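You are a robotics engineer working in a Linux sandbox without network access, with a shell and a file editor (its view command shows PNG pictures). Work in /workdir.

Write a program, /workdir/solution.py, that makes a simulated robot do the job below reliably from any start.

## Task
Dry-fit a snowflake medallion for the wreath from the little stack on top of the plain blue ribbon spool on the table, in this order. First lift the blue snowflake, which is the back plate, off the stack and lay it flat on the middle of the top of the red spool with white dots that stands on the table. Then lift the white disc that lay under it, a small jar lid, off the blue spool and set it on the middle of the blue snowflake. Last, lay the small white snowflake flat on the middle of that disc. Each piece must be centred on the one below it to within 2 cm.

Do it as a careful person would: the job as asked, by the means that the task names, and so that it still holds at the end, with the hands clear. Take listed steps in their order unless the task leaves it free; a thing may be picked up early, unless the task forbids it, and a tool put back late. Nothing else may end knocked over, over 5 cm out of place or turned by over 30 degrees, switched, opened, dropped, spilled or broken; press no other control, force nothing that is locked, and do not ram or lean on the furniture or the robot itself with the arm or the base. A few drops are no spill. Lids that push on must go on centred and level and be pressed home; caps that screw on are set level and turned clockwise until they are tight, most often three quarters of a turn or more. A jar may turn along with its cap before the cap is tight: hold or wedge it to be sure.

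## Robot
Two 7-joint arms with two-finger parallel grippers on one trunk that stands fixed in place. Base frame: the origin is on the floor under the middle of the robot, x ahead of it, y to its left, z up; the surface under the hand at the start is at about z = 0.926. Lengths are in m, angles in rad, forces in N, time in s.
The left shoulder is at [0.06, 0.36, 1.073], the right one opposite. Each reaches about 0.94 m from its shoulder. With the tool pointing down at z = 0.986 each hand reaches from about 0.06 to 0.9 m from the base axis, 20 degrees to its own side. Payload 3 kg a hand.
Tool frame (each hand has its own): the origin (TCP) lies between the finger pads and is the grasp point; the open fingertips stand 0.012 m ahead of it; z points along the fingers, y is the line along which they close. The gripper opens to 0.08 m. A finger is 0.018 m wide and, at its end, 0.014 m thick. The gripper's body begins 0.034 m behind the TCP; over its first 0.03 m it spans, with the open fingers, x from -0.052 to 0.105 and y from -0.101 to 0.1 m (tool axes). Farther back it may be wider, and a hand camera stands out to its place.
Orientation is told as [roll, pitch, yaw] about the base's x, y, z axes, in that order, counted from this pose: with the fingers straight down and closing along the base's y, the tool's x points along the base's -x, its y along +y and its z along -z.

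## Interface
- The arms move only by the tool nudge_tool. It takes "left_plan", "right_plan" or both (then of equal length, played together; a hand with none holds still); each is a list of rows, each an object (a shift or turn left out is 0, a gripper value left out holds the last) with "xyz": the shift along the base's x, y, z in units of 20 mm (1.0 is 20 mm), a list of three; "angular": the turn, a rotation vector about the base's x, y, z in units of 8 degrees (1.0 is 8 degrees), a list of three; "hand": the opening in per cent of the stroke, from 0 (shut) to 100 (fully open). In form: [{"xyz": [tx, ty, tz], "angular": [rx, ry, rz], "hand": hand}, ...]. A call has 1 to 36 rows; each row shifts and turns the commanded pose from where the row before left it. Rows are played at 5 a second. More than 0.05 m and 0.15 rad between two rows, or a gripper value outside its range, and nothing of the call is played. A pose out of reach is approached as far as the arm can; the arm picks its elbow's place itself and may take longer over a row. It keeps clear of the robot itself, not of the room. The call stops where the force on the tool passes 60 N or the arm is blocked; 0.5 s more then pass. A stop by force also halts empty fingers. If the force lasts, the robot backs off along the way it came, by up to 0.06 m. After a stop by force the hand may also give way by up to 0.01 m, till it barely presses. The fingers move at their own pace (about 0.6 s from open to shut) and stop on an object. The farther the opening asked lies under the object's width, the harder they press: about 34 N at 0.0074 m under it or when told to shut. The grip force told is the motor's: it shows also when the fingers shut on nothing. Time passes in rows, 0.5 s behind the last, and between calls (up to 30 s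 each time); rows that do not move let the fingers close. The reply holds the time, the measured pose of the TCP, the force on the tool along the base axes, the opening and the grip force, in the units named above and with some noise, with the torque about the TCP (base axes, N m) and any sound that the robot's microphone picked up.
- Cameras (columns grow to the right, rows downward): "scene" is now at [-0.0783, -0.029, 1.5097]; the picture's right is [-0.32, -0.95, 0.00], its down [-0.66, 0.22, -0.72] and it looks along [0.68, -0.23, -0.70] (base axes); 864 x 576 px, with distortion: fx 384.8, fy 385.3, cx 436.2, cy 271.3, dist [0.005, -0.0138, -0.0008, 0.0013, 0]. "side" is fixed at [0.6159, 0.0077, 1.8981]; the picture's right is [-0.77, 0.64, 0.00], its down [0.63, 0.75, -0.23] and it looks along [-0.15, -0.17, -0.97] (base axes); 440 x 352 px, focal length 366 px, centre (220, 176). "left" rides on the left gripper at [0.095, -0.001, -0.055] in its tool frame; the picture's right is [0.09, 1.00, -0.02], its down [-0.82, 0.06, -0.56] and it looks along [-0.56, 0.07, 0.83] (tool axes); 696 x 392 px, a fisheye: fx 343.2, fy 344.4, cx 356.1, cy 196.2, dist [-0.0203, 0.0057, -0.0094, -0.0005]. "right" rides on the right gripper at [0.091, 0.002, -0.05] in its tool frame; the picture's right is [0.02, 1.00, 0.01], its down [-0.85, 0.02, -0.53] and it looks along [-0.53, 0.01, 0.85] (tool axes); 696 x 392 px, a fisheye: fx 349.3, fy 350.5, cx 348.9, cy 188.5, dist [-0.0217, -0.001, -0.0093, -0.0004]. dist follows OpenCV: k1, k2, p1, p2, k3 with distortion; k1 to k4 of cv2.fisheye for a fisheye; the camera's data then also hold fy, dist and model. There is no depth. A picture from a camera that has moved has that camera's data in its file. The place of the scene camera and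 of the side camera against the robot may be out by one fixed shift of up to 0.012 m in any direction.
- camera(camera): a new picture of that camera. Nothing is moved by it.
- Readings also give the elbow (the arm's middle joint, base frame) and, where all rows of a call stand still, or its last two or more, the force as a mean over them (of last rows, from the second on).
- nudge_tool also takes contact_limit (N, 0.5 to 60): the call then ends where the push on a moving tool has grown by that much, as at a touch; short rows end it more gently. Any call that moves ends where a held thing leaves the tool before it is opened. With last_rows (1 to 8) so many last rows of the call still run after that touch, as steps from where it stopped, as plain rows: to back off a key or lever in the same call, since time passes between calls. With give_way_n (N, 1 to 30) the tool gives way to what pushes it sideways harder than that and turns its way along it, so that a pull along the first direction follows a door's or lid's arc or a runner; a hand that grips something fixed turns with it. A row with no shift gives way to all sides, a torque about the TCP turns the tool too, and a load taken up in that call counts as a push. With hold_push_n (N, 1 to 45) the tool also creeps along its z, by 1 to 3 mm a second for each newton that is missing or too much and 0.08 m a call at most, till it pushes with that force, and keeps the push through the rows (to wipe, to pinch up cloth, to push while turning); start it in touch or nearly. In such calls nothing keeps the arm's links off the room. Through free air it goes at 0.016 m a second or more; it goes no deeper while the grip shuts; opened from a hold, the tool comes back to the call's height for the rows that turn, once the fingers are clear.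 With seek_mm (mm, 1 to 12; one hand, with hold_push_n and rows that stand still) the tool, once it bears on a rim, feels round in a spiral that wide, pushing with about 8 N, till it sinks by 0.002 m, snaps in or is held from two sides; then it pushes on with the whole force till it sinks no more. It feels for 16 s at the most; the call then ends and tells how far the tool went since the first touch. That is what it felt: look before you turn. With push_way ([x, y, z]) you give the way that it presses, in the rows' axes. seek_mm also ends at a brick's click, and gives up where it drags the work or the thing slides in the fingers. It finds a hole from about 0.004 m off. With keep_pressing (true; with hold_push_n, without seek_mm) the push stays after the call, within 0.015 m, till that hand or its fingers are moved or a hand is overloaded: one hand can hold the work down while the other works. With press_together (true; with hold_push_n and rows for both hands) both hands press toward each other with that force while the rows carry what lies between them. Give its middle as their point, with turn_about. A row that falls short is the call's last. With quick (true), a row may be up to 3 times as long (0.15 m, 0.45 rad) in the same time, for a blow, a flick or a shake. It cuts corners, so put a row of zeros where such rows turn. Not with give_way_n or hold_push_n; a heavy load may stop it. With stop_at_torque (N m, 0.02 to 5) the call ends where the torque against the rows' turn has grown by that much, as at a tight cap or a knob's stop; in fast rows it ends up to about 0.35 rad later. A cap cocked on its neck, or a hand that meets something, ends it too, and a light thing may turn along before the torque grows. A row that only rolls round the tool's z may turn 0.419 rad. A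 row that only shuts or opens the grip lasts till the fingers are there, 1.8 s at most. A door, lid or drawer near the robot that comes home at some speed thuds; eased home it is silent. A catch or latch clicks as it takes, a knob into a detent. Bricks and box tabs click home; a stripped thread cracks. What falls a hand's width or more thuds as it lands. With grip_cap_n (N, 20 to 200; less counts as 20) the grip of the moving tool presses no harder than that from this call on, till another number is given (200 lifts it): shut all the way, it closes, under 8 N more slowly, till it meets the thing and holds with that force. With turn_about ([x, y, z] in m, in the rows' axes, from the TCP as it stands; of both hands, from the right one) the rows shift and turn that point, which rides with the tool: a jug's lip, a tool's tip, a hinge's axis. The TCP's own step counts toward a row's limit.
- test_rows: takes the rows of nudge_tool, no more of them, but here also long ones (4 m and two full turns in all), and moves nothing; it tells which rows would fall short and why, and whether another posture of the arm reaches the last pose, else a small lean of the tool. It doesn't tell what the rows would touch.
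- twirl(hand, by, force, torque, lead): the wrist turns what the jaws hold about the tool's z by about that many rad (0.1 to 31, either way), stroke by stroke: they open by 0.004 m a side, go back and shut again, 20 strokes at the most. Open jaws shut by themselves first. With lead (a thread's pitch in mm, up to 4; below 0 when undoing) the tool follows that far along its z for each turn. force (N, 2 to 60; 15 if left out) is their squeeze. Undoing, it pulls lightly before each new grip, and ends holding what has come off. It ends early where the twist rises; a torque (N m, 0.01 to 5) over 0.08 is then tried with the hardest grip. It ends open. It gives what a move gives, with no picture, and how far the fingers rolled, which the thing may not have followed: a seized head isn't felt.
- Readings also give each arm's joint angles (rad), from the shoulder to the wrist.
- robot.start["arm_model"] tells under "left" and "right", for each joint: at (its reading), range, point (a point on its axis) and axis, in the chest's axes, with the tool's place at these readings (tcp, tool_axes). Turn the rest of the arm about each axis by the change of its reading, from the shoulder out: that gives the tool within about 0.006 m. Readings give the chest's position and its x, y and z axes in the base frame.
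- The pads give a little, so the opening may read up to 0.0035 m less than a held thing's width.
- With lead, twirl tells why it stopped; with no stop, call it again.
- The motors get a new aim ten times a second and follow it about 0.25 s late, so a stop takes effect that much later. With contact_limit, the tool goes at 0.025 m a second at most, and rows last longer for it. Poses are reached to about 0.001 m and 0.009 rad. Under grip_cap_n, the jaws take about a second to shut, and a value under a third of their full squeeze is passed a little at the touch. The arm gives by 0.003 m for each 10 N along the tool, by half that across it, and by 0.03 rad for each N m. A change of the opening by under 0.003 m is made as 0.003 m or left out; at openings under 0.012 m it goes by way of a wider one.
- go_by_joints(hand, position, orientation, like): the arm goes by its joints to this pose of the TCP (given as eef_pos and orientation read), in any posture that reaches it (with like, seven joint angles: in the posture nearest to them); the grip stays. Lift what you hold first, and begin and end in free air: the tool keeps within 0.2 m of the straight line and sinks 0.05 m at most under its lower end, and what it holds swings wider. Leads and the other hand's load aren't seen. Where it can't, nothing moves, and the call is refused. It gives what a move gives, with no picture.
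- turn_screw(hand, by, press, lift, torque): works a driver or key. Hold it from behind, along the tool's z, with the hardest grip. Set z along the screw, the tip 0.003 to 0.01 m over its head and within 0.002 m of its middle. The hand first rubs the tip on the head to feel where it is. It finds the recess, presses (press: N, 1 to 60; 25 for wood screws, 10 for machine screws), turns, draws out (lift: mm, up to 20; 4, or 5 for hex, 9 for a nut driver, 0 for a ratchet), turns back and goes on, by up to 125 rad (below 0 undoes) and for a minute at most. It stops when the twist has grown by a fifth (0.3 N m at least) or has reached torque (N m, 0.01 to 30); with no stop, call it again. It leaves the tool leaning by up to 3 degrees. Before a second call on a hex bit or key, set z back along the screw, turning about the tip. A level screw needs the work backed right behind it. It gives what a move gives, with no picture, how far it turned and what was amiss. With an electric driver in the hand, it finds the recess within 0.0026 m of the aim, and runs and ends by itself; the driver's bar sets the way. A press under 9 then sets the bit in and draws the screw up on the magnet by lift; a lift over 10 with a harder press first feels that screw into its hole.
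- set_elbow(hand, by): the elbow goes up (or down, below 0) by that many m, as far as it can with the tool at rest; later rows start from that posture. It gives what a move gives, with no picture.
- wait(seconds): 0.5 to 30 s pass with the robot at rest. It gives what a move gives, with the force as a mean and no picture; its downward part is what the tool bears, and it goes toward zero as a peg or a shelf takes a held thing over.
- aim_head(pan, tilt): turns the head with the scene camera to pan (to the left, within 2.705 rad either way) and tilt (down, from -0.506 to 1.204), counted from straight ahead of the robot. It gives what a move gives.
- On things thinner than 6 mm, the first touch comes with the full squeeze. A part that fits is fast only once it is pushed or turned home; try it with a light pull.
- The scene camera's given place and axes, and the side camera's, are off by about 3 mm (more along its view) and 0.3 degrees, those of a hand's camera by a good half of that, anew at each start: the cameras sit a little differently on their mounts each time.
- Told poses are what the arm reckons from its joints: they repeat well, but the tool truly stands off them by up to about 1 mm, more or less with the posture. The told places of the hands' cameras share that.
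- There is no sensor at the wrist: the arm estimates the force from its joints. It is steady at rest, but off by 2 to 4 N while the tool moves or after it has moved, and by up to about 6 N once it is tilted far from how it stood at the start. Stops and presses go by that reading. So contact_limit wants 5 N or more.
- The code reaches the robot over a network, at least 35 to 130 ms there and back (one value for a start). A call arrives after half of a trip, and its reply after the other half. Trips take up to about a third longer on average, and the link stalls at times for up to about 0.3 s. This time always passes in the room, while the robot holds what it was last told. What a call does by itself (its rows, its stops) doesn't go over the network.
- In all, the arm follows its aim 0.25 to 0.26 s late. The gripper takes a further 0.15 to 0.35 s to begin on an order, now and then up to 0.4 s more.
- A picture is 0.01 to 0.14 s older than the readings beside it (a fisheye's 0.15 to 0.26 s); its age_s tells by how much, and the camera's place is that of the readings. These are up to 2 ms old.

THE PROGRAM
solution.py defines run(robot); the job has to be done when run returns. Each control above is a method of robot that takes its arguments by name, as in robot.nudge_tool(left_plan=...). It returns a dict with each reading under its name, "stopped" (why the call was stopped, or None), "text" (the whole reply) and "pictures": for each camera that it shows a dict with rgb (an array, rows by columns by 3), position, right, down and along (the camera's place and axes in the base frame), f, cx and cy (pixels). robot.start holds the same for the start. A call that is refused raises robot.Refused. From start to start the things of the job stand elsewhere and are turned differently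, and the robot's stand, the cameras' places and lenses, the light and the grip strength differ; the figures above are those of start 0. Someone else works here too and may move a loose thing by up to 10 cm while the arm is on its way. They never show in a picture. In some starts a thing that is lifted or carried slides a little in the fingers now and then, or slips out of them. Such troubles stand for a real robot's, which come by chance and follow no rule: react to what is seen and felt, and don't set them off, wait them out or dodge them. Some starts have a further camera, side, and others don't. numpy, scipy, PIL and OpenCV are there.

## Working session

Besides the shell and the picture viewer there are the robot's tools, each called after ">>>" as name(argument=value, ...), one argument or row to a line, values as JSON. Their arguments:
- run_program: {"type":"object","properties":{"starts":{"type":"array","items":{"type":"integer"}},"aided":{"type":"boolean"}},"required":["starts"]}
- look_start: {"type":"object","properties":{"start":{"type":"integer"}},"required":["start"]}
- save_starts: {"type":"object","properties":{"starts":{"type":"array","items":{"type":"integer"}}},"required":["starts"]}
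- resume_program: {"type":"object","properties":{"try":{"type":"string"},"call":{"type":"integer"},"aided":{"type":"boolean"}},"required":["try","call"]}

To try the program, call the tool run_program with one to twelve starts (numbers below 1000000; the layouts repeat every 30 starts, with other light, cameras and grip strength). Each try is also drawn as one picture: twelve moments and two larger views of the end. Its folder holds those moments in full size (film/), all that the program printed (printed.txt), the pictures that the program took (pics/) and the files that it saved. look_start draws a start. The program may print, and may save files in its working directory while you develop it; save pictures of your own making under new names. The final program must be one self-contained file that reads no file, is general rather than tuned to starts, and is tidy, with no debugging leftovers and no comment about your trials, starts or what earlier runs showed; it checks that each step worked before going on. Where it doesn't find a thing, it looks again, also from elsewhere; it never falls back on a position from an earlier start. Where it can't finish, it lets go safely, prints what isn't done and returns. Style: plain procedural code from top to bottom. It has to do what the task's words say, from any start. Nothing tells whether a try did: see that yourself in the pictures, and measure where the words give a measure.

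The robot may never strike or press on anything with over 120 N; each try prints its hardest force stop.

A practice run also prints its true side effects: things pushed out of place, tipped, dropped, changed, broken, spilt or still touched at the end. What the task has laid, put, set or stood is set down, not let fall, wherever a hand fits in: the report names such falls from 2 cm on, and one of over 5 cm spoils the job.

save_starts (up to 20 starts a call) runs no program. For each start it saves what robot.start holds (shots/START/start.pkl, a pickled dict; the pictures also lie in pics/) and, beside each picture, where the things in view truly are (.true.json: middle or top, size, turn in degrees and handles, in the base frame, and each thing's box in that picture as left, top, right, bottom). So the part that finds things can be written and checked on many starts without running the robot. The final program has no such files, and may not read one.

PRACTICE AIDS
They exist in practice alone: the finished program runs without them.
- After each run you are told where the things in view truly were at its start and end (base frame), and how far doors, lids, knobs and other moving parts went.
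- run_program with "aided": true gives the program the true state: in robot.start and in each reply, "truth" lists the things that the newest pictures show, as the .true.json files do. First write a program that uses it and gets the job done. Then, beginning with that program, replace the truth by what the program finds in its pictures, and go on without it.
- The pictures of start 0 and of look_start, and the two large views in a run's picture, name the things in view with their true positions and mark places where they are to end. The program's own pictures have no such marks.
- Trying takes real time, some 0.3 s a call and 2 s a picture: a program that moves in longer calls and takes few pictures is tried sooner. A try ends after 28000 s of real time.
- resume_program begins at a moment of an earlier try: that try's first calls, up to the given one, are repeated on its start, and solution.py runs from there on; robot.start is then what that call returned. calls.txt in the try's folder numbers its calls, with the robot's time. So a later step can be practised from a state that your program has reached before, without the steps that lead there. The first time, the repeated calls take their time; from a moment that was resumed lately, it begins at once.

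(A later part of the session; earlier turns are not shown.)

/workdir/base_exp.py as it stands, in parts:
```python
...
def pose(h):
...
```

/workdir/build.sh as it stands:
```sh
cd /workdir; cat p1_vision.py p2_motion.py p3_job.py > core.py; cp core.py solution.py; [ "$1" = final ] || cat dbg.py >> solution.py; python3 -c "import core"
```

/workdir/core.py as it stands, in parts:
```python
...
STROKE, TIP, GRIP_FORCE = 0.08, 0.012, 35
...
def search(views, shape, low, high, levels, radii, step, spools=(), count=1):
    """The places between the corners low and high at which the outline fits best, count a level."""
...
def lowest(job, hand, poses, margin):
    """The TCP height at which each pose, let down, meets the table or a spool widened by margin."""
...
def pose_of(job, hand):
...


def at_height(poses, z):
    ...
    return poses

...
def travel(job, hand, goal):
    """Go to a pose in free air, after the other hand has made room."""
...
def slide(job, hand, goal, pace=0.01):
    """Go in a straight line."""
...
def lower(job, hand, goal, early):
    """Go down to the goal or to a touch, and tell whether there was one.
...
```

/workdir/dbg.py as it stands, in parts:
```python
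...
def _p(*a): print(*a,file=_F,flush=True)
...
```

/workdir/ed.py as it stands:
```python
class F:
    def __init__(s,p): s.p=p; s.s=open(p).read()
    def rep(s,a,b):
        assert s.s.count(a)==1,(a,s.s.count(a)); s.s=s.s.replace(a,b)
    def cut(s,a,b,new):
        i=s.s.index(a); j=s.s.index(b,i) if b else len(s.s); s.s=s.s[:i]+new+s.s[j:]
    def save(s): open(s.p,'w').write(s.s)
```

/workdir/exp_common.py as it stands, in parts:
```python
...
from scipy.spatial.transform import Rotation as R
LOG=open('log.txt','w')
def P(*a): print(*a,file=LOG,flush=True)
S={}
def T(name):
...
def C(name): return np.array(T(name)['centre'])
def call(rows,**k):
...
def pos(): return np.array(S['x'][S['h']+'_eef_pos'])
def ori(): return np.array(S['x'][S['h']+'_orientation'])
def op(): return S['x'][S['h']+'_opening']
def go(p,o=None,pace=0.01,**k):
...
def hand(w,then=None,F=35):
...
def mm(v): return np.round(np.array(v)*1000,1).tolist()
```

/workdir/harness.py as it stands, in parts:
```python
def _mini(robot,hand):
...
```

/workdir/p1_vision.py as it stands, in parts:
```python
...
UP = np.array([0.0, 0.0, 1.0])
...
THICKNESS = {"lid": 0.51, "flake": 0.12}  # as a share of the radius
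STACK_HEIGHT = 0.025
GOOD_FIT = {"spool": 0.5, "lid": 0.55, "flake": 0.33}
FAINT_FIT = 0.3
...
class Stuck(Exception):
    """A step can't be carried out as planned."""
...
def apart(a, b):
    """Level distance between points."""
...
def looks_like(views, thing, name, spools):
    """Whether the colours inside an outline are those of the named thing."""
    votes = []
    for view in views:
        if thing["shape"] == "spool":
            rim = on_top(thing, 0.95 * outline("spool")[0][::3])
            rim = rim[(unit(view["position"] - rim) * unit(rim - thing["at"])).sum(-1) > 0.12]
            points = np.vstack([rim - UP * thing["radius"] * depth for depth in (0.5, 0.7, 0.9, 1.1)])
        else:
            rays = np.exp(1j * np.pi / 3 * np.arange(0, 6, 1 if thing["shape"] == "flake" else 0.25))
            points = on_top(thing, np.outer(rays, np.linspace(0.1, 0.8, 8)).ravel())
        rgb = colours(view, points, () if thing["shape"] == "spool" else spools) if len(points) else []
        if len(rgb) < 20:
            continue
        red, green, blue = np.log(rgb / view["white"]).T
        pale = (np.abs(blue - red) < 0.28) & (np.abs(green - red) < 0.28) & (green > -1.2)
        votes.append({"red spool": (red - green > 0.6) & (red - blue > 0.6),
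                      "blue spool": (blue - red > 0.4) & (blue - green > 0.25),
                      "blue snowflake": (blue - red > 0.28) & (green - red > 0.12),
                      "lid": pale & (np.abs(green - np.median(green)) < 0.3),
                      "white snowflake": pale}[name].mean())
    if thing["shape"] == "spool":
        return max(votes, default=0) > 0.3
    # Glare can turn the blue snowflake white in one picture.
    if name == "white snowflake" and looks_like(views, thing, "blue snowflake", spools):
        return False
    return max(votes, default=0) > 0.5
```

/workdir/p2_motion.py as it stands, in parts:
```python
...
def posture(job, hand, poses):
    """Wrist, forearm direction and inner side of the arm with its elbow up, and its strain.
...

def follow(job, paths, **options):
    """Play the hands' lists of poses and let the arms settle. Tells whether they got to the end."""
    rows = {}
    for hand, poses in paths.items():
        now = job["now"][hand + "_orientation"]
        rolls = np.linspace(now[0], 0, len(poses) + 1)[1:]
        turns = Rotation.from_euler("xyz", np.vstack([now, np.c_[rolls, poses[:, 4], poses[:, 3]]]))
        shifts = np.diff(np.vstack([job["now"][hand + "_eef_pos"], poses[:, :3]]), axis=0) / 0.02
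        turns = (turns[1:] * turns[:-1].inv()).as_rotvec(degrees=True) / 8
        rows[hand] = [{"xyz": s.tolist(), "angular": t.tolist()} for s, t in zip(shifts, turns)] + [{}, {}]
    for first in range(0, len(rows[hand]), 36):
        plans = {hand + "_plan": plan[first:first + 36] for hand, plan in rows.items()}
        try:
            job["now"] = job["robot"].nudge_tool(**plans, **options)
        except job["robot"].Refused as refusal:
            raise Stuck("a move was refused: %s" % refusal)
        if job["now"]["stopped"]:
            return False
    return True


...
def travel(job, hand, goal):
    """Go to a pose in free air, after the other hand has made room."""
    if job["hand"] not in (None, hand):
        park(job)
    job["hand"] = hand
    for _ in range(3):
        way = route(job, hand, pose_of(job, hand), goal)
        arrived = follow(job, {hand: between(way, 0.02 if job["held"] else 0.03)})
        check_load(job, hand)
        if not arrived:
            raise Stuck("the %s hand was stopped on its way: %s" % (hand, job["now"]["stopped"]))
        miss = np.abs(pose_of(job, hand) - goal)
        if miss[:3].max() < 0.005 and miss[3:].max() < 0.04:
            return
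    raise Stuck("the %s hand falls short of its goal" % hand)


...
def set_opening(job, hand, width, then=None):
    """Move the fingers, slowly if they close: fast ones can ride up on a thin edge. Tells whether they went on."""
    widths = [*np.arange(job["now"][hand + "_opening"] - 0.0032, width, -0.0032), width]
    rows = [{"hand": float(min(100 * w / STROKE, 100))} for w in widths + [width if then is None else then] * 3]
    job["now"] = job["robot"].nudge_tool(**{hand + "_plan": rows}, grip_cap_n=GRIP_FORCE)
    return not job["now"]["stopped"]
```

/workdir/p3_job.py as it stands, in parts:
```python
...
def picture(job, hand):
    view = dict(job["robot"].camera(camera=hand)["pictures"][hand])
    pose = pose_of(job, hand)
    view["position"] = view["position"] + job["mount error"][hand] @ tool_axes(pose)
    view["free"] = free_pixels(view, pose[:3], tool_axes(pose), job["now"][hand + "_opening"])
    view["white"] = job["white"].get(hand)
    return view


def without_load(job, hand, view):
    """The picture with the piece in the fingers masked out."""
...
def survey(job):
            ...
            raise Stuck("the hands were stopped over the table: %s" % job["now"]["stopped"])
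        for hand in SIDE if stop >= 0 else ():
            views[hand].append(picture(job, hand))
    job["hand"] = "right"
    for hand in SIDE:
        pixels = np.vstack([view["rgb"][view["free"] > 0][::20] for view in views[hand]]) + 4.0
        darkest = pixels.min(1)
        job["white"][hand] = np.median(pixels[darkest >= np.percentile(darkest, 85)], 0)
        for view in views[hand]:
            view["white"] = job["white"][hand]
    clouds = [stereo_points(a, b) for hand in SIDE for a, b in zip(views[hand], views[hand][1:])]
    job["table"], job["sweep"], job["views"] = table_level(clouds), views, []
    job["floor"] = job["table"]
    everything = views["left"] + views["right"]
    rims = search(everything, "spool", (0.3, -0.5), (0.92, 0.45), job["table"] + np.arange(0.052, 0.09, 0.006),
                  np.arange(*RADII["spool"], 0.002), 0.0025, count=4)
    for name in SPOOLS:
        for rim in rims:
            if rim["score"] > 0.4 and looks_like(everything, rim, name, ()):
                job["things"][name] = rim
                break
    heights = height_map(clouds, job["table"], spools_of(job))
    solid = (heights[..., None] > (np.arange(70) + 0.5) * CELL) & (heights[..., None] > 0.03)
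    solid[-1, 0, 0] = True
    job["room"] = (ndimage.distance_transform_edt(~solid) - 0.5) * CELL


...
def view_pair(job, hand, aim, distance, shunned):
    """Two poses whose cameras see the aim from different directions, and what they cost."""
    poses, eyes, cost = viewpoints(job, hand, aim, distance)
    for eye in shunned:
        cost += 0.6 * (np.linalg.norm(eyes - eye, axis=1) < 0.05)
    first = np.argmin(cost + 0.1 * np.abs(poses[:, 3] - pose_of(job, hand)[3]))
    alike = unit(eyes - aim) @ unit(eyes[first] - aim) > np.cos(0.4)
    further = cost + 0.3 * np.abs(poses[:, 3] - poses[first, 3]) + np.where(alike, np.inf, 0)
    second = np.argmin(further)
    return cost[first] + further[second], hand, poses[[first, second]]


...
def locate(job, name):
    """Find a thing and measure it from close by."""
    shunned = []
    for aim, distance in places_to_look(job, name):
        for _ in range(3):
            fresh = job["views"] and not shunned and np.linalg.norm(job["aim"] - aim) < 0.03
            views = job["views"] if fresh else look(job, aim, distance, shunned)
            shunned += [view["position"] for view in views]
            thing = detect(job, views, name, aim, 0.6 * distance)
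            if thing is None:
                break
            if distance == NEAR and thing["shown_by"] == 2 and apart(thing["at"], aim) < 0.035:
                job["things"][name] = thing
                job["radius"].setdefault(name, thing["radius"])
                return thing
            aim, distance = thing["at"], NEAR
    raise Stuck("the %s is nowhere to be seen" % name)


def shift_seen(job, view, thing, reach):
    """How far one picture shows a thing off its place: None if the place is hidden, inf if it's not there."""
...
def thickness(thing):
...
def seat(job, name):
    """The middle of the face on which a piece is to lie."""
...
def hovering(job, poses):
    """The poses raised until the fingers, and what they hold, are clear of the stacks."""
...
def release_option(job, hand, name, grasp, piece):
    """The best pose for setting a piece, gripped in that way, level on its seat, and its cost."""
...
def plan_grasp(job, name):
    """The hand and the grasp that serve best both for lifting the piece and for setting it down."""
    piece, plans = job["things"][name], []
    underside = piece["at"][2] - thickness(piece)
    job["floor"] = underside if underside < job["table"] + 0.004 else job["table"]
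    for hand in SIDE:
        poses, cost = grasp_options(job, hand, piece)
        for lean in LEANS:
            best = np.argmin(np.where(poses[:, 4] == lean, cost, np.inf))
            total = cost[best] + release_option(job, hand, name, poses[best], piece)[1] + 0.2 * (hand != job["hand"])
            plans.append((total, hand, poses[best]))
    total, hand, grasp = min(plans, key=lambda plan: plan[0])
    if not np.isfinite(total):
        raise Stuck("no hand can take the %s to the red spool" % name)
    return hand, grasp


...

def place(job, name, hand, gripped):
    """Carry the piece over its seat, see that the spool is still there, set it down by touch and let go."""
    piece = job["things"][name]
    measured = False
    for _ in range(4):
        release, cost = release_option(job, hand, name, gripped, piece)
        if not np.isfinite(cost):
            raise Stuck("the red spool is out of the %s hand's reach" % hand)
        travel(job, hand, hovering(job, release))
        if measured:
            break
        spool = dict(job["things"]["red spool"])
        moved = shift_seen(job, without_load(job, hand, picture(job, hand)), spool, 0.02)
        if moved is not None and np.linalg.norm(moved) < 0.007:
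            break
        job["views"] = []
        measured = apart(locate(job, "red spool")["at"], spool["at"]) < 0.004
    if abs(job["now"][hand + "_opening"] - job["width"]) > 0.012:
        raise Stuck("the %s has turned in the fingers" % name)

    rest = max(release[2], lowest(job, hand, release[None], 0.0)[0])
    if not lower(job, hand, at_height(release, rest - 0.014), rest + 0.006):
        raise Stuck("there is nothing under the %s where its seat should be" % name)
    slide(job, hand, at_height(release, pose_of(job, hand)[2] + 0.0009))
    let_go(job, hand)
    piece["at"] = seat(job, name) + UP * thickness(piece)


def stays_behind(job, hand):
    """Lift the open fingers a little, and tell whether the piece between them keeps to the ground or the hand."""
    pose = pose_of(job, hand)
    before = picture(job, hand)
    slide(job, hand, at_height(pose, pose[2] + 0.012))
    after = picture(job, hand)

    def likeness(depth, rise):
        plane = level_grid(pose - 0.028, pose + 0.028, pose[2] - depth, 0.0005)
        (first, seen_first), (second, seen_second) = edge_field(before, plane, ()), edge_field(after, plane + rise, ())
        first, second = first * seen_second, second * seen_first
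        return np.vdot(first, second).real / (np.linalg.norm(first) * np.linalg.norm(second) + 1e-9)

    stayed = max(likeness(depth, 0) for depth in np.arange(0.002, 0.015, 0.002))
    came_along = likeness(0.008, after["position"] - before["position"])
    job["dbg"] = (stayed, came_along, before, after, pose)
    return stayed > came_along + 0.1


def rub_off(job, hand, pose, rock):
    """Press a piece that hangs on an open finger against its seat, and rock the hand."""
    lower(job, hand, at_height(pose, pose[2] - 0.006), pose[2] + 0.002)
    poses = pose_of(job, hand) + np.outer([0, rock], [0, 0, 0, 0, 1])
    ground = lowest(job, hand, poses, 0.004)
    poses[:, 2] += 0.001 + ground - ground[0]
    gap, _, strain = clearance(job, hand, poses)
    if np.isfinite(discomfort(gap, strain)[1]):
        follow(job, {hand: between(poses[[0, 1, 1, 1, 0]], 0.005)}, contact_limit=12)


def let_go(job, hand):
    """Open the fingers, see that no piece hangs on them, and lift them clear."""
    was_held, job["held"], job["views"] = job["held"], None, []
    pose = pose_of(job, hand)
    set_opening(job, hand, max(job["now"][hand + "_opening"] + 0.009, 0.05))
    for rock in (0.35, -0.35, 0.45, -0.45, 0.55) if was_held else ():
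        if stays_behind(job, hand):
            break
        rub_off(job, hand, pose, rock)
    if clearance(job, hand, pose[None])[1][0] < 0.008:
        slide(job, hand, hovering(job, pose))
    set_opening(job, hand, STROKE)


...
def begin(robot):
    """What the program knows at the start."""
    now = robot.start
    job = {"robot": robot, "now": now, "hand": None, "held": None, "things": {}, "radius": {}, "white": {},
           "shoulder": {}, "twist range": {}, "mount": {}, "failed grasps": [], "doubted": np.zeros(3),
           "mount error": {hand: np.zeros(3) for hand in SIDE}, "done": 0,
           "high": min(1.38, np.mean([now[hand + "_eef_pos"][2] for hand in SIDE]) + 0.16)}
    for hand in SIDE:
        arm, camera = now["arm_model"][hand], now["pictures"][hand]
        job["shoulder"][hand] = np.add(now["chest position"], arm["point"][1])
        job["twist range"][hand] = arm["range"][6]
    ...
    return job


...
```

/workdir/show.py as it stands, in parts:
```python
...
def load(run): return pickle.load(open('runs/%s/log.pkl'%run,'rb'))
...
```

```bash
cd /workdir
cp exp_common.py solution.py; cat >> solution.py <<'E'
def run(robot):
    S.update(r=robot,h='left'); call([{}]); robot.camera(camera='left'); robot.camera(camera='scene'); call([{}])
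    RS,BS,LID,FL='spare dotted ribbon spool','spare plain ribbon spool','white jar lid','blue snowflake ornament'
    rng=np.random.default_rng(0)
    def press(tag,xy,z,yaw,sp):
        go([*xy,z+0.006],[0,0,yaw]); a=C(sp); f=C(FL)
        go([*xy,z-0.008],pace=0.0015,contact_limit=6); zz=pos()[2]; st=bool(S['x']['stopped'])
        go([*xy,z+0.008]); P(tag,st,round((zz-z)*1000,1),'spool',mm(C(sp)-a),'flake',mm(C(FL)-f),'tilt',T(LID)['tilt'])
    for i in range(22):
        press('C',C(FL)[:2]+rng.uniform(-.003,.003,2),1.0437,-0.26+rng.uniform(-.5,.5),RS)
    go([*C(FL)[:2],1.047]); hand(0.06); go(pos()+[0,0,0.02]); hand(0.01)
    for i in range(12):
        press('D',C(LID)[:2]+rng.uniform(-.003,.003,2),C(LID)[2]+0.0065+0.012,-0.26+rng.uniform(-.5,.5),RS)
    go(pos()+[0,0,0.03]); go([*C(BS)[:2],pos()[2]],pace=0.03); hand(0.056)
    for i in range(20):
        press('A',C(BS)[:2]+rng.uniform(-.003,.003,2),1.0245+0.012,-0.26+rng.uniform(-.5,.5),BS)
E
```

```text
(no output)
```

>>> resume_program(
  try="015_start22",
  call=72,
  aided=true,
)

```text
start 22: the program ran to its end; ended at 430 s after 173 calls; force stops 0; side effects: spare ribbon was pushed out of place; picture: runs/028_start22/film.png
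truly, at the start (base frame, m): blue snowflake ornament middle [0.627, 0.208, 1.04], turned -83.0 degrees; spare dotted ribbon spool middle [0.613, 0.004, 0.987], turned -19.0 degrees; white jar lid middle [0.627, 0.208, 1.031], turned -83.0 degrees; white snowflake ornament middle [0.368, -0.042, 0.949], turned -79.0 degrees; spare plain ribbon spool middle [0.627, 0.208, 0.987], turned -83.0 degrees
truly, at the end (base frame, m): blue snowflake ornament middle [0.566, -0.034, 1.026], turned -28.0 degrees; spare dotted ribbon spool middle [0.563, -0.027, 0.987], turned 28.0 degrees; white jar lid middle [0.563, -0.031, 1.035], turned -83.0 degrees; white snowflake ornament middle [0.368, -0.042, 0.949], turned -79.0 degrees; spare plain ribbon spool middle [0.626, 0.208, 0.987], turned -83.0 degrees; zip tie middle [0.88, 0.244, 0.978]; cutting mat middle [0.843, 0.339, 0.948], turned -83.0 degrees; zip tie middle [0.89, 0.195, 0.978]; zip tie head end middle [0.888, 0.251, 0.969]; zip tie head end middle [0.9, 0.202, 0.969]; zip tie middle [0.913, 0.268, 0.978]; zip tie middle [0.926, 0.219, 0.978]; zip tie head end middle [0.921, 0.275, 0.969]; zip tie head end middle [0.934, 0.227, 0.969]; mesh petal middle [0.902, 0.044, 0.975], its own corners [[0.894, 0.127, 0.97], [0.899, -0.034, 0.98], [0.91, -0.034, 0.986], [0.902, 0.127, 0.97]], 61% lying open; zip tie middle [0.945, 0.294, 0.978]
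```

```bash
cd /workdir && cat runs/028_start22/log.txt
```

```text
C True -2.9 spool [-51.0, -29.0, 0.0] flake [-50.0, -34.0, 0.0] tilt 18
C True -3.0 spool [0.0, 0.0, 0.0] flake [0.0, 0.0, 0.0] tilt 17
C True -3.2 spool [0.0, 0.0, 0.0] flake [0.0, 0.0, 0.0] tilt 17
C True -3.4 spool [0.0, 0.0, 0.0] flake [0.0, 0.0, 0.0] tilt 17
C True -2.5 spool [0.0, 0.0, 0.0] flake [0.0, 0.0, 0.0] tilt 18
C True -2.7 spool [0.0, -1.0, 0.0] flake [1.0, -1.0, 0.0] tilt 17
C True -3.3 spool [0.0, 0.0, 0.0] flake [0.0, 0.0, 0.0] tilt 16
C True -3.1 spool [0.0, 0.0, 0.0] flake [0.0, 0.0, 0.0] tilt 16
C True -3.2 spool [0.0, 0.0, 0.0] flake [0.0, 0.0, 0.0] tilt 16
C True -3.1 spool [0.0, 0.0, 0.0] flake [0.0, 0.0, 0.0] tilt 16
C True -1.8 spool [1.0, 0.0, 0.0] flake [0.0, -1.0, 0.0] tilt 20
C True -1.7 spool [0.0, 0.0, 0.0] flake [0.0, 0.0, 0.0] tilt 20
C True -1.5 spool [0.0, 0.0, 0.0] flake [0.0, 0.0, 0.0] tilt 20
C True -1.0 spool [0.0, 0.0, 0.0] flake [1.0, 0.0, 0.0] tilt 19
C True -1.2 spool [0.0, 0.0, 0.0] flake [0.0, 0.0, 0.0] tilt 19
C True -1.2 spool [0.0, 0.0, 0.0] flake [0.0, 0.0, 0.0] tilt 19
C True -1.1 spool [0.0, 0.0, 0.0] flake [0.0, 0.0, 0.0] tilt 18
C True -1.2 spool [0.0, 0.0, 0.0] flake [0.0, 0.0, 0.0] tilt 19
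C True -1.2 spool [0.0, 0.0, 0.0] flake [0.0, -1.0, 0.0] tilt 16
C True -1.8 spool [0.0, 0.0, 0.0] flake [1.0, 0.0, 0.0] tilt 17
C True -1.7 spool [0.0, 0.0, 0.0] flake [0.0, 0.0, 0.0] tilt 17
C True -2.1 spool [0.0, 0.0, 0.0] flake [0.0, 0.0, 0.0] tilt 16
D True 0.3 spool [0.0, 0.0, 0.0] flake [0.0, 0.0, 0.0] tilt 0
D True 0.3 spool [0.0, -1.0, 0.0] flake [0.0, 0.0, 0.0] tilt 0
D True 0.4 spool [0.0, 0.0, 0.0] flake [0.0, 0.0, 0.0] tilt 0
D True 0.2 spool [0.0, 0.0, 0.0] flake [0.0, 0.0, 0.0] tilt 0
D True 0.3 spool [0.0, 0.0, 0.0] flake [0.0, 0.0, 0.0] tilt 0
D True 0.2 spool [0.0, 0.0, 0.0] flake [0.0, 0.0, 0.0] tilt 0
D True 0.4 spool [0.0, 0.0, 0.0] flake [0.0, 0.0, 0.0] tilt 0
D True 0.3 spool [0.0, 0.0, 0.0] flake [0.0, 0.0, 0.0] tilt 0
D True 0.4 spool [0.0, 0.0, 0.0] flake [0.0, 0.0, 0.0] tilt 0
D True 0.4 spool [0.0, 0.0, 0.0] flake [0.0, 0.0, 0.0] tilt 0
D True 0.3 spool [0.0, 0.0, 0.0] flake [0.0, 0.0, 0.0] tilt 0
D True 0.3 spool [0.0, 0.0, 0.0] flake [0.0, 0.0, 0.0] tilt 0
A True -0.4 spool [0.0, 0.0, 0.0] flake [0.0, 0.0, 0.0] tilt 0
A True -0.4 spool [0.0, 0.0, 0.0] flake [0.0, 0.0, 0.0] tilt 0
A True -0.5 spool [0.0, 1.0, 0.0] flake [0.0, 0.0, 0.0] tilt 0
A True -0.3 spool [0.0, 0.0, 0.0] flake [0.0, 0.0, 0.0] tilt 0
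A True -0.4 spool [0.0, -1.0, 0.0] flake [0.0, 0.0, 0.0] tilt 0
A True -0.4 spool [0.0, 0.0, 0.0] flake [0.0, 0.0, 0.0] tilt 0
A True -0.3 spool [-1.0, 1.0, 0.0] flake [0.0, 0.0, 0.0] tilt 0
A True -0.3 spool [0.0, 0.0, 0.0] flake [0.0, 0.0, 0.0] tilt 0
A True -0.2 spool [0.0, 0.0, 0.0] flake [0.0, 0.0, 0.0] tilt 0
A True -0.4 spool [0.0, 0.0, 0.0] flake [0.0, 0.0, 0.0] tilt 0
A True -0.4 spool [0.0, 0.0, 0.0] flake [0.0, 0.0, 0.0] tilt 0
A True -0.2 spool [0.0, 0.0, 0.0] flake [0.0, 0.0, 0.0] tilt 0
A True -0.1 spool [0.0, 0.0, 0.0] flake [0.0, 0.0, 0.0] tilt 0
A True -0.1 spool [0.0, 0.0, 0.0] flake [0.0, 0.0, 0.0] tilt 0
A True -0.5 spool [0.0, 0.0, 0.0] flake [0.0, 0.0, 0.0] tilt 0
A True -0.4 spool [0.0, 0.0, 0.0] flake [0.0, 0.0, 0.0] tilt 0
A True -0.4 spool [0.0, 0.0, 0.0] flake [0.0, 0.0, 0.0] tilt 0
A True -0.2 spool [0.0, 0.0, 0.0] flake [0.0, 0.0, 0.0] tilt 0
A True -0.5 spool [1.0, 0.0, 0.0] flake [0.0, 0.0, 0.0] tilt 0
A True -0.3 spool [-1.0, 0.0, 0.0] flake [0.0, 0.0, 0.0] tilt 0
```

```bash
cd /workdir && cat > t7.py <<'E'
import glob,pickle,numpy as np,json,sys
K=('spare dotted ribbon spool','spare plain ribbon spool','white snowflake ornament','white jar lid','blue snowflake ornament')
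for r in sorted(glob.glob('/workdir/runs/01[0-5]_*/log.pkl')):
    s=int(r.split('start')[1].split('/')[0])
    last={}
    for f in glob.glob('shots/%d/pics/*.true.json'%s):
        d=json.load(open(f)); d=d if isinstance(d,list) else d.get('things',d)
        for t in d:
            if t['name'] in K: last[t['name']]=t['centre']
    L=pickle.load(open(r,'rb'))
    for i,e in enumerate(L):
        for k,v in e[-1].items():
            if k not in K: continue
            if k in last and np.linalg.norm(np.subtract(v['centre'],last[k])[:2])>0.006 and abs(v['centre'][2]-last[k][2])<0.003: print(r[14:26],i,e[0],k,last[k],v['centre'])
            last[k]=v['centre']
E
python3 t7.py | head -40
```

```text
011_start11/ 18 detect white snowflake ornament [0.545, -0.107, 0.825] [0.535, -0.091, 0.825]
011_start20/ 27 detect white snowflake ornament [0.483, 0.146, 0.819] [0.529, 0.065, 0.819]
011_start20/ 40 detect white snowflake ornament [0.711, 0.055, 0.821] [0.709, 0.062, 0.821]
011_start20/ 40 detect spare plain ribbon spool [0.721, 0.133, 0.852] [0.726, 0.163, 0.852]
011_start20/ 42 detect white snowflake ornament [0.709, 0.062, 0.821] [0.697, 0.084, 0.821]
011_start9/l 24 detect white snowflake ornament [0.535, -0.127, 0.838] [0.646, -0.099, 0.84]
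012_start5/l 15 detect white snowflake ornament [0.538, -0.244, 0.883] [0.591, -0.275, 0.884]
012_start5/l 18 detect spare dotted ribbon spool [0.676, -0.128, 0.918] [0.682, -0.129, 0.918]
012_start5/l 18 detect white jar lid [0.677, -0.129, 0.964] [0.683, -0.13, 0.964]
015_start22/ 11 detect blue snowflake ornament [0.613, 0.003, 1.026] [0.601, 0.011, 1.026]
015_start22/ 11 detect spare dotted ribbon spool [0.613, 0.004, 0.987] [0.6, 0.011, 0.987]
```

```bash
cd /workdir && grep -B9 -A1 "detect#15 " runs/012_start5/log.txt | cut -c1-170; echo; grep -B8 "detect#24 " runs/011_start9/log.txt | cut -c1-170; echo; grep -B7 "detect#27 " runs/011_start20/log.txt | cut -c1-170; echo;  grep -B6 "detect#18 " runs/011_start11/log.txt | cut -c1-170; echo; grep -B6 -A2 "detect#18 " runs/012_start5/log.txt | cut -c1-170
```

```text
148.5 detect#13 white snowflake left aim [0.539, -0.242, 0.885] ([0.5383, -0.2429, 0.8866], 'r', 0.0343, 'sc', 0.92, 2, 'slope', [0.0, 0.0]) ERR [0.3, 1.1, 1.6] -0.7 tilt
148.5 PLAN white snowflake right [0.529, -0.228, 0.891, -0.994, 0.0] gap/work/strain [0.027, -0.015, 0.315]
   shift#14 flake  [-1.0, -0.0, 0.0]
   lower True z [0.5292, -0.2284, 0.8941, -1.0, 0.0] z-expected mm -1.6 F [-0.1, -0.5, 1.8] gap [0.022]
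   lower True z [0.5283, -0.2282, 0.894, -0.991, 0.0] z-expected mm -1.7 F [1.0, -0.6, 0.0] gap [0.022]
   grip 0.0585 41.3 z 0.8939
  STOP 179.1 stopped in row 3 (right hand): the held thing left the tool; the commanded pose is now the measured one
  !! travel the white snowflake slipped out of the fingers
  !! place the white snowflake slipped out of the fingers
188.2 detect#15 white snowflake right aim [0.571, -0.194, 0.884] ([0.591, -0.2745, 0.8869], 'r', 0.0347, 'sc', 0.87, 2, 'slope', [0.0, 0.0]) ERR [-0.0, 0.5, 0.9] -0.3 til
194.6 detect#16 white snowflake right aim [0.591, -0.274, 0.887] ([0.5914, -0.2746, 0.887], 'r', 0.0347, 'sc', 0.89, 2, 'slope', [0.0, 0.0]) ERR [0.4, 0.4, 1.0] -0.3 tilt

   shift#23 flake  [1.2, -4.3, 0.0]
   lower True z [0.5345, -0.1237, 0.8488, 0.633, 0.005] z-expected mm -4.8 F [-0.6, -1.2, 1.4] gap [0.074]
   grip 0.0522 31.0 z 0.8496
  STOP 192.2 stopped in row 8 (right hand): the held thing left the tool; the commanded pose is now the measured one
  !! travel the right hand was stopped on its way: stopped in row 8 (right hand): the held thing left the tool; the commanded pose is now the measured one
  !! place the right hand was stopped on its way: stopped in row 8 (right hand): the held thing left the tool; the commanded pose is now the measured one
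  !! travel the white snowflake slipped out of the fingers
  !! put_aside the white snowflake slipped out of the fingers
203.3 detect#24 white snowflake right aim [0.58, -0.0, 0.842] ([0.6453, -0.1002, 0.8406], 'r', 0.0332, 'sc', 0.84, 2, 'slope', [0.0, 0.0]) ERR [-0.7, -1.2, -1.4] 0.2 tilt

   lower False z [0.4822, 0.1465, 0.8297, 1.48, -0.004] z-expected mm -3.8 F [-0.7, 1.8, 3.0] gap [0.038]
   grip 0.0508 28.0 z 0.8297
  STOP 210.8 stopped in row 7 (right hand): the held thing left the tool; the commanded pose is now the measured one
  !! travel the right hand was stopped on its way: stopped in row 7 (right hand): the held thing left the tool; the commanded pose is now the measured one
  !! place the right hand was stopped on its way: stopped in row 7 (right hand): the held thing left the tool; the commanded pose is now the measured one
  !! travel the white snowflake slipped out of the fingers
  !! put_aside the white snowflake slipped out of the fingers
221.7 detect#27 white snowflake right aim [0.56, -0.0, 0.822] ([0.5276, 0.0665, 0.8169], 'r', 0.0324, 'sc', 0.87, 2, 'slope', [0.0, 0.0]) ERR [-1.4, 1.5, -4.1] 0.4 tilt 0

131.4 detect#16 white snowflake right aim [0.542, -0.109, 0.826] ([0.5443, -0.1079, 0.8246], 'r', 0.0324, 'sc', 0.89, 2, 'slope', [0.0, 0.0]) ERR [-0.7, -0.9, -2.4] -0.1 
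131.4 PLAN white snowflake right [0.544, -0.108, 0.83, 1.496, 0.0] gap/work/strain [0.065, -0.018, 0.478]
   shift#17 flake  [0.6, 1.1, 0.0]
   lower True z [0.5448, -0.1085, 0.837, 1.494, -0.007] z-expected mm 0.3 F [1.7, -0.5, 1.4] gap [0.065]
   grip 0.0 39.4 z 0.8385
  !! pick the fingers didn't close on the white snowflake
161.6 detect#18 white snowflake right aim [0.544, -0.108, 0.825] ([0.5347, -0.0912, 0.8272], 'r', 0.0318, 'sc', 0.89, 2, 'slope', [0.0, 0.0]) ERR [-0.3, -0.2, 0.2] -0.7 t

194.6 PLAN white snowflake right [0.593, -0.257, 0.892, -1.682, 0.0] gap/work/strain [0.012, -0.015, 0.863]
   shift#17 flake  [-0.4, 0.5, 0.0]
   lower True z [0.5932, -0.2577, 0.8964, -1.679, 0.004] z-expected mm 0.7 F [1.0, -1.4, 0.1] gap [0.007]
   lower True z [0.5934, -0.2573, 0.8963, -1.681, 0.003] z-expected mm 0.6 F [0.5, -0.9, -0.3] gap [0.007]
   grip 0.0393 40.5 z 0.8963
  !! pick the fingers didn't close on the white snowflake
231.2 detect#18 white snowflake right aim [0.591, -0.275, 0.887] ([0.5931, -0.2807, 0.8844], 'r', 0.035, 'sc', 0.9, 2, 'slope', [0.0, 0.0]) ERR [0.1, -0.7, -0.6] 0.0 tilt
231.2 PLAN white snowflake right [0.6, -0.265, 0.883, 1.145, 0.6] gap/work/strain [0.02, -0.037, 0.0]
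   shift#19 flake  [0.2, 0.4, 0.0]
```

```bash
cd /workdir && python3 - <<'E'
import glob,re,numpy as np
D={}
for r in sorted(glob.glob('runs/01[25]_*/log.txt')):
    name=None;held=False
    for l in open(r):
        if ' PLAN ' in l: name=l.split()[2];held=False
        if 'spool held' in l: held=True
        if held and 'lower True' in l: D.setdefault(name,[]).append(float(re.search(r'mm ([-\d.]+)',l).group(1))+1); held=False
for k,v in D.items(): print(k,np.round(sorted(v),1).tolist())
E
```

```text
blue [-1.6, -1.5, -0.9, -0.8, -0.7, -0.5, -0.3, -0.2, -0.2, 0.0, 0.0, 0.0, 0.1, 0.1, 0.2, 0.3, 0.5, 0.6, 0.7, 0.8, 1.1, 1.5, 1.9]
lid [-2.6, -1.5, -1.3, -1.0, -0.7, -0.6, -0.4, 0.0, 0.0, 0.1, 0.1, 0.2, 0.4, 0.4, 0.7, 0.8, 0.9, 1.0, 1.0, 1.1, 1.5, 1.6, 2.0, 3.1]
white [-8.7, -7.8, -2.2, -2.2, -1.7, -1.4, -1.4, -1.2, -1.2, -1.0, -1.0, -0.9, -0.7, -0.5, -0.4, -0.4, -0.1, 0.0, 0.1, 0.4, 0.5, 1.0, 1.7]
```

```bash
cd /workdir
python3 - <<'E'
from ed import F
f=F('p3_job.py')
f.cut('def place(job, name, hand, gripped):','def stays_behind','''def place(job, name, hand, gripped):
    """Bring the piece down to its seat, see that the spool is still there, and let go.

    The piece isn't pressed on the stack: it could spring out of the grip and kick the spool away.
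    """
    piece = job["things"][name]
    measured = False
    for _ in range(5):
        release, cost = release_option(job, hand, name, gripped, piece)
        if not np.isfinite(cost):
            raise Stuck("the red spool is out of the %s hand's reach" % hand)
        travel(job, hand, hovering(job, release))
        if abs(job["now"][hand + "_opening"] - job["width"]) > 0.012:
            raise Stuck("the %s has turned in the fingers" % name)
        rest = max(release[2] + RELEASE_GAP, lowest(job, hand, release[None], 0.0)[0] + 0.001)
        if lower(job, hand, at_height(release, rest), rest + 0.004):
            slide(job, hand, at_height(release, pose_of(job, hand)[2] + 0.0012))
        spool = dict(job["things"]["red spool"])
        moved = shift_seen(job, without_load(job, hand, picture(job, hand)), spool, 0.02)
        if measured or (moved is not None and np.linalg.norm(moved) < 0.007):
            let_go(job, hand)
            piece["at"] = seat(job, name) + UP * thickness(piece)
            return
        slide(job, hand, hovering(job, release))
        job["views"] = []
        measured = apart(locate(job, "red spool")["at"], spool["at"]) < 0.004
    raise Stuck("the red spool doesn't stay in one place")


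''')
f.rep("pose[2] - 0.006), pose[2] + 0.002)","pose[2] - 0.01), pose[2] + 0.002)")
f.rep("(0.35, -0.35, 0.45, -0.45, 0.55)","(0.4, -0.4, 0.5, -0.5, 0.6)")
f.rep('''        for view in views[hand]:
            view["white"] = job["white"][hand]
''','''        job["glare"][hand] = min(3.0, 25 * np.mean(darkest > 250))
        for view in views[hand]:
            view["white"] = job["white"][hand]
''')
f.rep('''                job["things"][name] = rim
                break
''','''                if apart(job["things"].setdefault(name, rim)["at"], rim["at"]) > 0.008:
                    job["things"][name] = rim
                break
''')
f.rep('''    for eye in shunned:
        cost += 0.6 * (np.linalg.norm(eyes - eye, axis=1) < 0.05)
''','''    cost += job["glare"][hand] / 2
    for view in shunned:
        cost += 0.6 * (np.linalg.norm(eyes - view["position"], axis=1) < 0.05) + 0.12 * (view["hand"] == hand)
''')
f.rep('shunned += [view["position"] for view in views]','shunned += views')
f.rep('view["white"] = job["white"].get(hand)','view["white"], view["hand"] = job["white"].get(hand), hand')
f.rep('"radius": {}, "white": {},\n','"radius": {},\n           "white": {}, "glare": {},\n')
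f.rep('''            total = cost[best] + release_option(job, hand, name, poses[best], piece)[1] + 0.2 * (hand != job["hand"])
            plans.append((total, hand, poses[best]))''','''            total = cost[best] + release_option(job, hand, name, poses[best], piece)[1]
            plans.append((total + 0.2 * (hand != job["hand"]) + 0.1 * job["glare"][hand], hand, poses[best]))''')
f.save()
f=F('p1_vision.py')
f.rep("STACK_HEIGHT = 0.025\n","STACK_HEIGHT, RELEASE_GAP = 0.025, 0.004\n")
f.rep('''"blue snowflake": (blue - red > 0.28) & (green - red > 0.12),''','''"blue snowflake": (blue - red > np.where(rgb[:, 2] > 250, 0.15, 0.28)) & (green - red > 0.12),''')
f.save()
E
cp exp_common.py solution.py; cat >> solution.py <<'E'
def run(robot):
    x=robot.start
    for by in (None,0.2,0.2):
        if by: x=robot.set_elbow(hand='right',by=by); print(x['text'][:200])
        print(x['time_s'],x['right_eef_pos'],x['right_orientation'],x['right_elbow'],x['right_joint angles'],x['stopped'])
E
grep -n "^.* 331.7 s\| 339.7 s" runs/015_start28/calls.txt
```

```text
188:188 331.7 s nudge_tool
194:194 339.7 s nudge_tool
195:195 339.7 s camera
```

>>> resume_program(
  try="015_start28",
  call=188,
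)

```text
start 28: the program ran to its end; ended at 335 s after 2 calls; force stops 0; side effects: none; picture: runs/029_start28/film.png
truly, at the start (base frame, m): blue snowflake ornament middle [0.652, 0.008, 0.984], turned -94.0 degrees; spare dotted ribbon spool middle [0.677, -0.256, 0.934], turned 159.0 degrees; white jar lid middle [0.652, 0.008, 0.976], turned -94.0 degrees; white snowflake ornament middle [0.43, 0.057, 0.899], turned 131.0 degrees; spare plain ribbon spool middle [0.652, 0.008, 0.934], turned -94.0 degrees; red hat mesh square middle [0.666, -0.505, 0.925], its own corners [[0.532, -0.455, 0.962], [0.53, -0.539, 0.978], [0.801, -0.551, 0.98], [0.803, -0.461, 0.963]], 54% lying open; mesh petal middle [0.888, -0.202, 0.924], its own corners [[0.896, -0.121, 0.919], [0.871, -0.278, 0.929], [0.881, -0.28, 0.935], [0.904, -0.122, 0.92]], 61% lying open; wire clip jaw middle [0.798, 0.393, 0.909], turned to -0.0 degrees (shut 0.0, open 30.0); wire clip middle [0.807, 0.394, 0.912], turned -107.0 degrees; left mouse button middle [0.758, 0.474, 0.923], slid to -0.0 (shut 0.0, open 0.001); scroll wheel middle [0.752, 0.488, 0.92], turned to 0.0 degrees (shut 0.0, open 360.0); wire clip middle [0.8, 0.416, 0.905], turned 68.0 degrees; wire clip jaw middle [0.809, 0.416, 0.905], turned to -0.0 degrees (shut 0.0, open 30.0); right mouse button middle [0.757, 0.502, 0.923], slid to -0.0 (shut 0.0, open 0.001)
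truly, at the end (base frame, m): blue snowflake ornament middle [0.676, -0.256, 0.972], turned -94.0 degrees; spare dotted ribbon spool middle [0.677, -0.256, 0.934], turned 159.0 degrees; white jar lid middle [0.677, -0.255, 0.98], turned -94.0 degrees; white snowflake ornament middle [0.675, -0.255, 0.988], turned 132.0 degrees; red hat mesh square middle [0.666, -0.505, 0.925], its own corners [[0.532, -0.455, 0.962], [0.53, -0.539, 0.978], [0.801, -0.551, 0.98], [0.803, -0.461, 0.963]], 54% lying open; spare plain ribbon spool middle [0.652, 0.008, 0.934], turned -94.0 degrees; mesh petal middle [0.888, -0.202, 0.924], its own corners [[0.896, -0.121, 0.919], [0.871, -0.278, 0.929], [0.881, -0.28, 0.935], [0.904, -0.122, 0.92]], 61% lying open; red mesh roll middle [0.604, 0.787, 1.026], turned -175.0 degrees; mesh petal middle [0.915, -0.253, 0.927], its own corners [[0.909, -0.188, 0.93], [0.907, -0.332, 0.929], [0.921, -0.333, 0.935], [0.923, -0.189, 0.937]], 62% lying open
truly, parts that move: wire clip jaw turns from 0 (shut) to 30 (open) degrees: -0 at the start, -0 to -0 on the way, -0 at the end; left mouse button slides from 0 (shut) to 1 (open) mm: -0 at the start, -0 to -0 on the way, -0 at the end; scroll wheel turns from 0 (shut) to 360 (open) degrees: 0 at the start, 0 to 0 on the way, 0 at the end; wire clip jaw turns from 0 (shut) to 30 (open) degrees: -0 at the start, -0 to -0 on the way, -0 at the end; right mouse button slides from 0 (shut) to 1 (open) mm: -0 at the start, -0 to -0 on the way, -0 at the end; wire clip jaw turns from 0 (shut) to 30 (open) degrees: -0 at the start, -0 to -0 on the way, -0 at the end
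331.7 [0.5047, -0.2821, 1.0136] [0.002, -0.004, 1.957] [0.1401, -0.5811, 1.2998] [-1.566, 0.85, 1.869, 2.4, -0.864, 1.227, -1.138] None
time_s: 333.6
left_eef_pos: [0.4999, 0.5294, 1.3221]
left_orientation: [-0.002, 0.45, 1.3]
left_ft_force: [0.5, -0.3, 0.1]
left_wrist_torque: [-0.05, 0.25, 0.1]
left_opening: 0.0801
left_grip_force: 0
333.6 [0.5047, -0.2818, 1.0132] [0.002, -0.004, 1.955] [0.0829, -0.402, 1.3959] [-2.372, 0.253, 2.553, 2.464, -0.175, 0.901, -1.649] None
time_s: 334.5
left_eef_pos: [0.4999, 0.5294, 1.322]
left_orientation: [-0.002, 0.45, 1.3]
left_ft_force: [0.5, -0.1, -0.4]
left_wrist_torque: [-0.08, 0.26, 0.13]
left_opening: 0.0801
left_grip_force: 
334.5 [0.5048, -0.2818, 1.0135] [0.002, -0.002, 1.957] [0.0829, -0.402, 1.3959] [-2.37, 0.255, 2.553, 2.463, -0.176, 0.901, -1.648] None
```

```bash
cd /workdir && python3 - <<'E'
from ed import F
f=F('p2_motion.py')
f.rep('''def follow(job, paths, **options):''','''def command(job, control, **arguments):
    """Call one of the robot's controls and keep its readings. Tells whether it ran to its end."""
    try:
        job["now"] = getattr(job["robot"], control)(**arguments)
    except job["robot"].Refused as refusal:
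        raise Stuck("a move was refused: %s" % refusal)
    return not job["now"]["stopped"]


def follow(job, paths, **options):''')
f.cut('''        try:
            job["now"] = job["robot"].nudge_tool(**plans''','''    return True''','''        if not command(job, "nudge_tool", **plans, **options):
            return False
''')
f.rep('''    job["now"] = job["robot"].nudge_tool(**{hand + "_plan": rows}, grip_cap_n=GRIP_FORCE)
    return not job["now"]["stopped"]''','''    return command(job, "nudge_tool", **{hand + "_plan": rows}, grip_cap_n=GRIP_FORCE)''')
f.rep('''    job["hand"] = hand
    for _ in range(3):''','''    job["hand"] = hand
    inner = posture(job, hand, pose_of(job, hand)[None])[2][0]
    if abs(inner @ (job["now"][hand + "_elbow"] - job["shoulder"][hand])) > 0.14:
        command(job, "set_elbow", hand=hand, by=0.2)  # the clearances hold for an elbow that is up
    for _ in range(3):''')
f.save()
E
bash build.sh; cat harness.py exp_common.py >> solution.py; cat > exp_lid.py <<'E'
def run(robot):
    N="white jar lid"
    S.update(r=robot,h='right'); x=call([{}]); S['h']=H=min(('left','right'),key=lambda h:x[h+'_eef_pos'][2]); robot.camera(camera='scene')
    job=_mini(robot,H); job['held']=None; call([{}])
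    B=T('spare plain ribbon spool'); top=B['centre'][2]+B['size'][2]/2; job['things']['blue spool']={'at':np.array([*B['centre'][:2],top]),'radius':B['size'][0]/2}
    home=C(N); rng=np.random.default_rng(2); h=T(N)['size'][2]; D=T(N)['size'][0]; yaw0=ori()[2]; _p(T(N))
    hand(D+0.012); go([*home[:2],top+0.018]); go([*home[:2],top+0.004],pace=0.0015,contact_limit=6); z0=pos()[2]+0.0004
    for i in range(48):
        up=(0,1.5,3,4.5)[i%4]; dx=rng.uniform(-1,1)/1000
        c=C(N); yaw=yaw0+rng.uniform(-.3,.3)
        if np.linalg.norm(c-home)>0.02: _p('lost'); break
        go([c[0]+dx*np.cos(yaw),c[1]+dx*np.sin(yaw),z0+0.005],[0,0,yaw]); go([*pos()[:2],z0+up/1000])
        hand(D-0.006,0); z=pos()[2]
        go([home[0],home[1],z+0.003])
        c0=C(N); s0=C('spare plain ribbon spool'); hand(op()+0.009); c1=C(N)
        job['now']=S['x']; pose=pose_of(job,H); out=''
        for rock in (0.4,-0.4,0.5,-0.5,0.6):
            slide(job,H,at_height(pose,pose[2]+0.012)); S['x']=job['now']
            if C(N)[2]<home[2]+0.002: break
            out+=' RIDES'; rub_off(job,H,pose,rock)
        _p('up',up,round((z-z0)*1000,1),'moved',round(np.linalg.norm((c1-c0)[:2])*1000,1),out,'end',mm(C(N)-c0),'spool',mm(C('spare plain ribbon spool')-s0))
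        hand(D+0.016)
E
cat exp_lid.py >> solution.py; sed -i "s/^LOG=open('log.txt','w')/LOG=_F/" solution.py
```

```text
(no output)
```

>>> resume_program(
  try="015_start7",
  call=114,
  aided=true,
)

```text
start 7: the program ran to its end; ended at 857 s after 379 calls; force stops 0; side effects: snowflake was dropped, not set down; the hand isn't clear of kit jar/cap; picture: runs/030_start7/film.png
truly, at the start (base frame, m): blue snowflake ornament middle [0.63, 0.038, 0.998], turned -92.0 degrees; spare dotted ribbon spool middle [0.714, -0.107, 0.948], turned 46.0 degrees; white jar lid middle [0.63, 0.038, 0.99], turned -92.0 degrees; white snowflake ornament middle [0.422, -0.274, 0.912], turned -166.0 degrees; spare plain ribbon spool middle [0.63, 0.038, 0.948], turned -92.0 degrees; red hat mesh square middle [0.666, -0.482, 0.938], its own corners [[0.527, -0.436, 0.976], [0.529, -0.521, 0.992], [0.804, -0.522, 0.995], [0.802, -0.431, 0.977]], 54% lying open; cutting mat middle [0.864, 0.136, 0.911], turned -92.0 degrees; zip tie middle [0.886, 0.034, 0.941]; mesh petal middle [0.878, -0.167, 0.938], its own corners [[0.883, -0.084, 0.933], [0.863, -0.244, 0.943], [0.874, -0.246, 0.949], [0.89, -0.085, 0.933]], 61% lying open; wire clip jaw middle [0.761, 0.433, 0.923], turned to -0.0 degrees (shut 0.0, open 30.0); wire clip middle [0.77, 0.435, 0.924], turned -105.0 degrees
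truly, at the end (base frame, m): blue snowflake ornament middle [0.714, -0.108, 0.986], turned 33.0 degrees; spare dotted ribbon spool middle [0.714, -0.107, 0.948], turned 46.0 degrees; white jar lid middle [0.63, 0.039, 0.99], turned -71.0 degrees; white snowflake ornament middle [0.422, -0.274, 0.912], turned -166.0 degrees; spare plain ribbon spool middle [0.63, 0.035, 0.948], turned -92.0 degrees; zip tie middle [0.886, 0.034, 0.941]; cutting mat middle [0.864, 0.136, 0.911], turned -92.0 degrees; zip tie middle [0.889, -0.016, 0.941]; zip tie head end middle [0.895, 0.04, 0.932]; zip tie middle [0.922, 0.053, 0.941]; zip tie head end middle [0.931, 0.059, 0.932]; mesh petal middle [0.878, -0.167, 0.938], its own corners [[0.883, -0.084, 0.933], [0.864, -0.244, 0.943], [0.874, -0.246, 0.949], [0.89, -0.085, 0.933]], 61% lying open; zip tie middle [0.957, 0.074, 0.941]; zip tie middle [0.961, 0.025, 0.941]; zip tie head end middle [0.968, 0.08, 0.932]; zip tie head end middle [0.971, 0.03, 0.932]
truly, parts that move: wire clip jaw turns from 0 (shut) to 30 (open) degrees: -0 at the start, -0 to -0 on the way, -0 at the end
```

>>> resume_program(
  try="015_start14",
  call=67,
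  aided=true,
)

```text
start 14: the program ran to its end; ended at 701 s after 345 calls; force stops 0; side effects: the hand isn't clear of kit jar/cap; picture: runs/031_start14/film.png
truly, at the start (base frame, m): blue snowflake ornament middle [0.719, 0.11, 0.916], turned -91.0 degrees; spare dotted ribbon spool middle [0.73, -0.027, 0.87], turned 7.0 degrees; white jar lid middle [0.719, 0.11, 0.908], turned -91.0 degrees; white snowflake ornament middle [0.468, 0.008, 0.837], turned 116.0 degrees; red hat mesh square middle [0.763, -0.368, 0.861], its own corners [[0.635, -0.329, 0.896], [0.638, -0.407, 0.911], [0.891, -0.402, 0.913], [0.888, -0.318, 0.897]], 54% lying open; spare plain ribbon spool middle [0.719, 0.11, 0.87], turned -91.0 degrees; mesh petal middle [0.952, -0.072, 0.86], its own corners [[0.955, 0.004, 0.856], [0.94, -0.143, 0.865], [0.949, -0.145, 0.87], [0.962, 0.004, 0.856]], 61% lying open
truly, at the end (base frame, m): blue snowflake ornament middle [0.73, -0.027, 0.905], turned -91.0 degrees; spare dotted ribbon spool middle [0.73, -0.027, 0.87], turned 7.0 degrees; white jar lid middle [0.719, 0.109, 0.908], turned -91.0 degrees; white snowflake ornament middle [0.468, 0.008, 0.837], turned 116.0 degrees; spare plain ribbon spool middle [0.72, 0.11, 0.87], turned -90.0 degrees; zip tie middle [0.956, 0.113, 0.863]; zip tie middle [0.959, 0.067, 0.863]; cutting mat middle [0.933, 0.205, 0.836], turned -91.0 degrees; zip tie head end middle [0.964, 0.119, 0.855]; zip tie head end middle [0.968, 0.073, 0.855]; zip tie middle [0.988, 0.131, 0.864]; zip tie middle [0.995, 0.085, 0.863]; zip tie head end middle [0.997, 0.137, 0.855]; zip tie head end middle [1.003, 0.091, 0.855]; mesh petal middle [0.952, -0.072, 0.86], its own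 corners [[0.955, 0.004, 0.856], [0.94, -0.143, 0.865], [0.949, -0.145, 0.87], [0.962, 0.004, 0.856]], 61% lying open; zip tie middle [1.021, 0.152, 0.864]
truly, parts that move: wire clip jaw turns from 0 (shut) to 30 (open) degrees: -0 at the start, -0 to -0 on the way, -0 at the end; wire clip jaw turns from 0 (shut) to 30 (open) degrees: -0 at the start, -0 to -0 on the way, -0 at the end; wire clip jaw turns from 0 (shut) to 30 (open) degrees: -0 at the start, -0 to -0 on the way, -0 at the end
```

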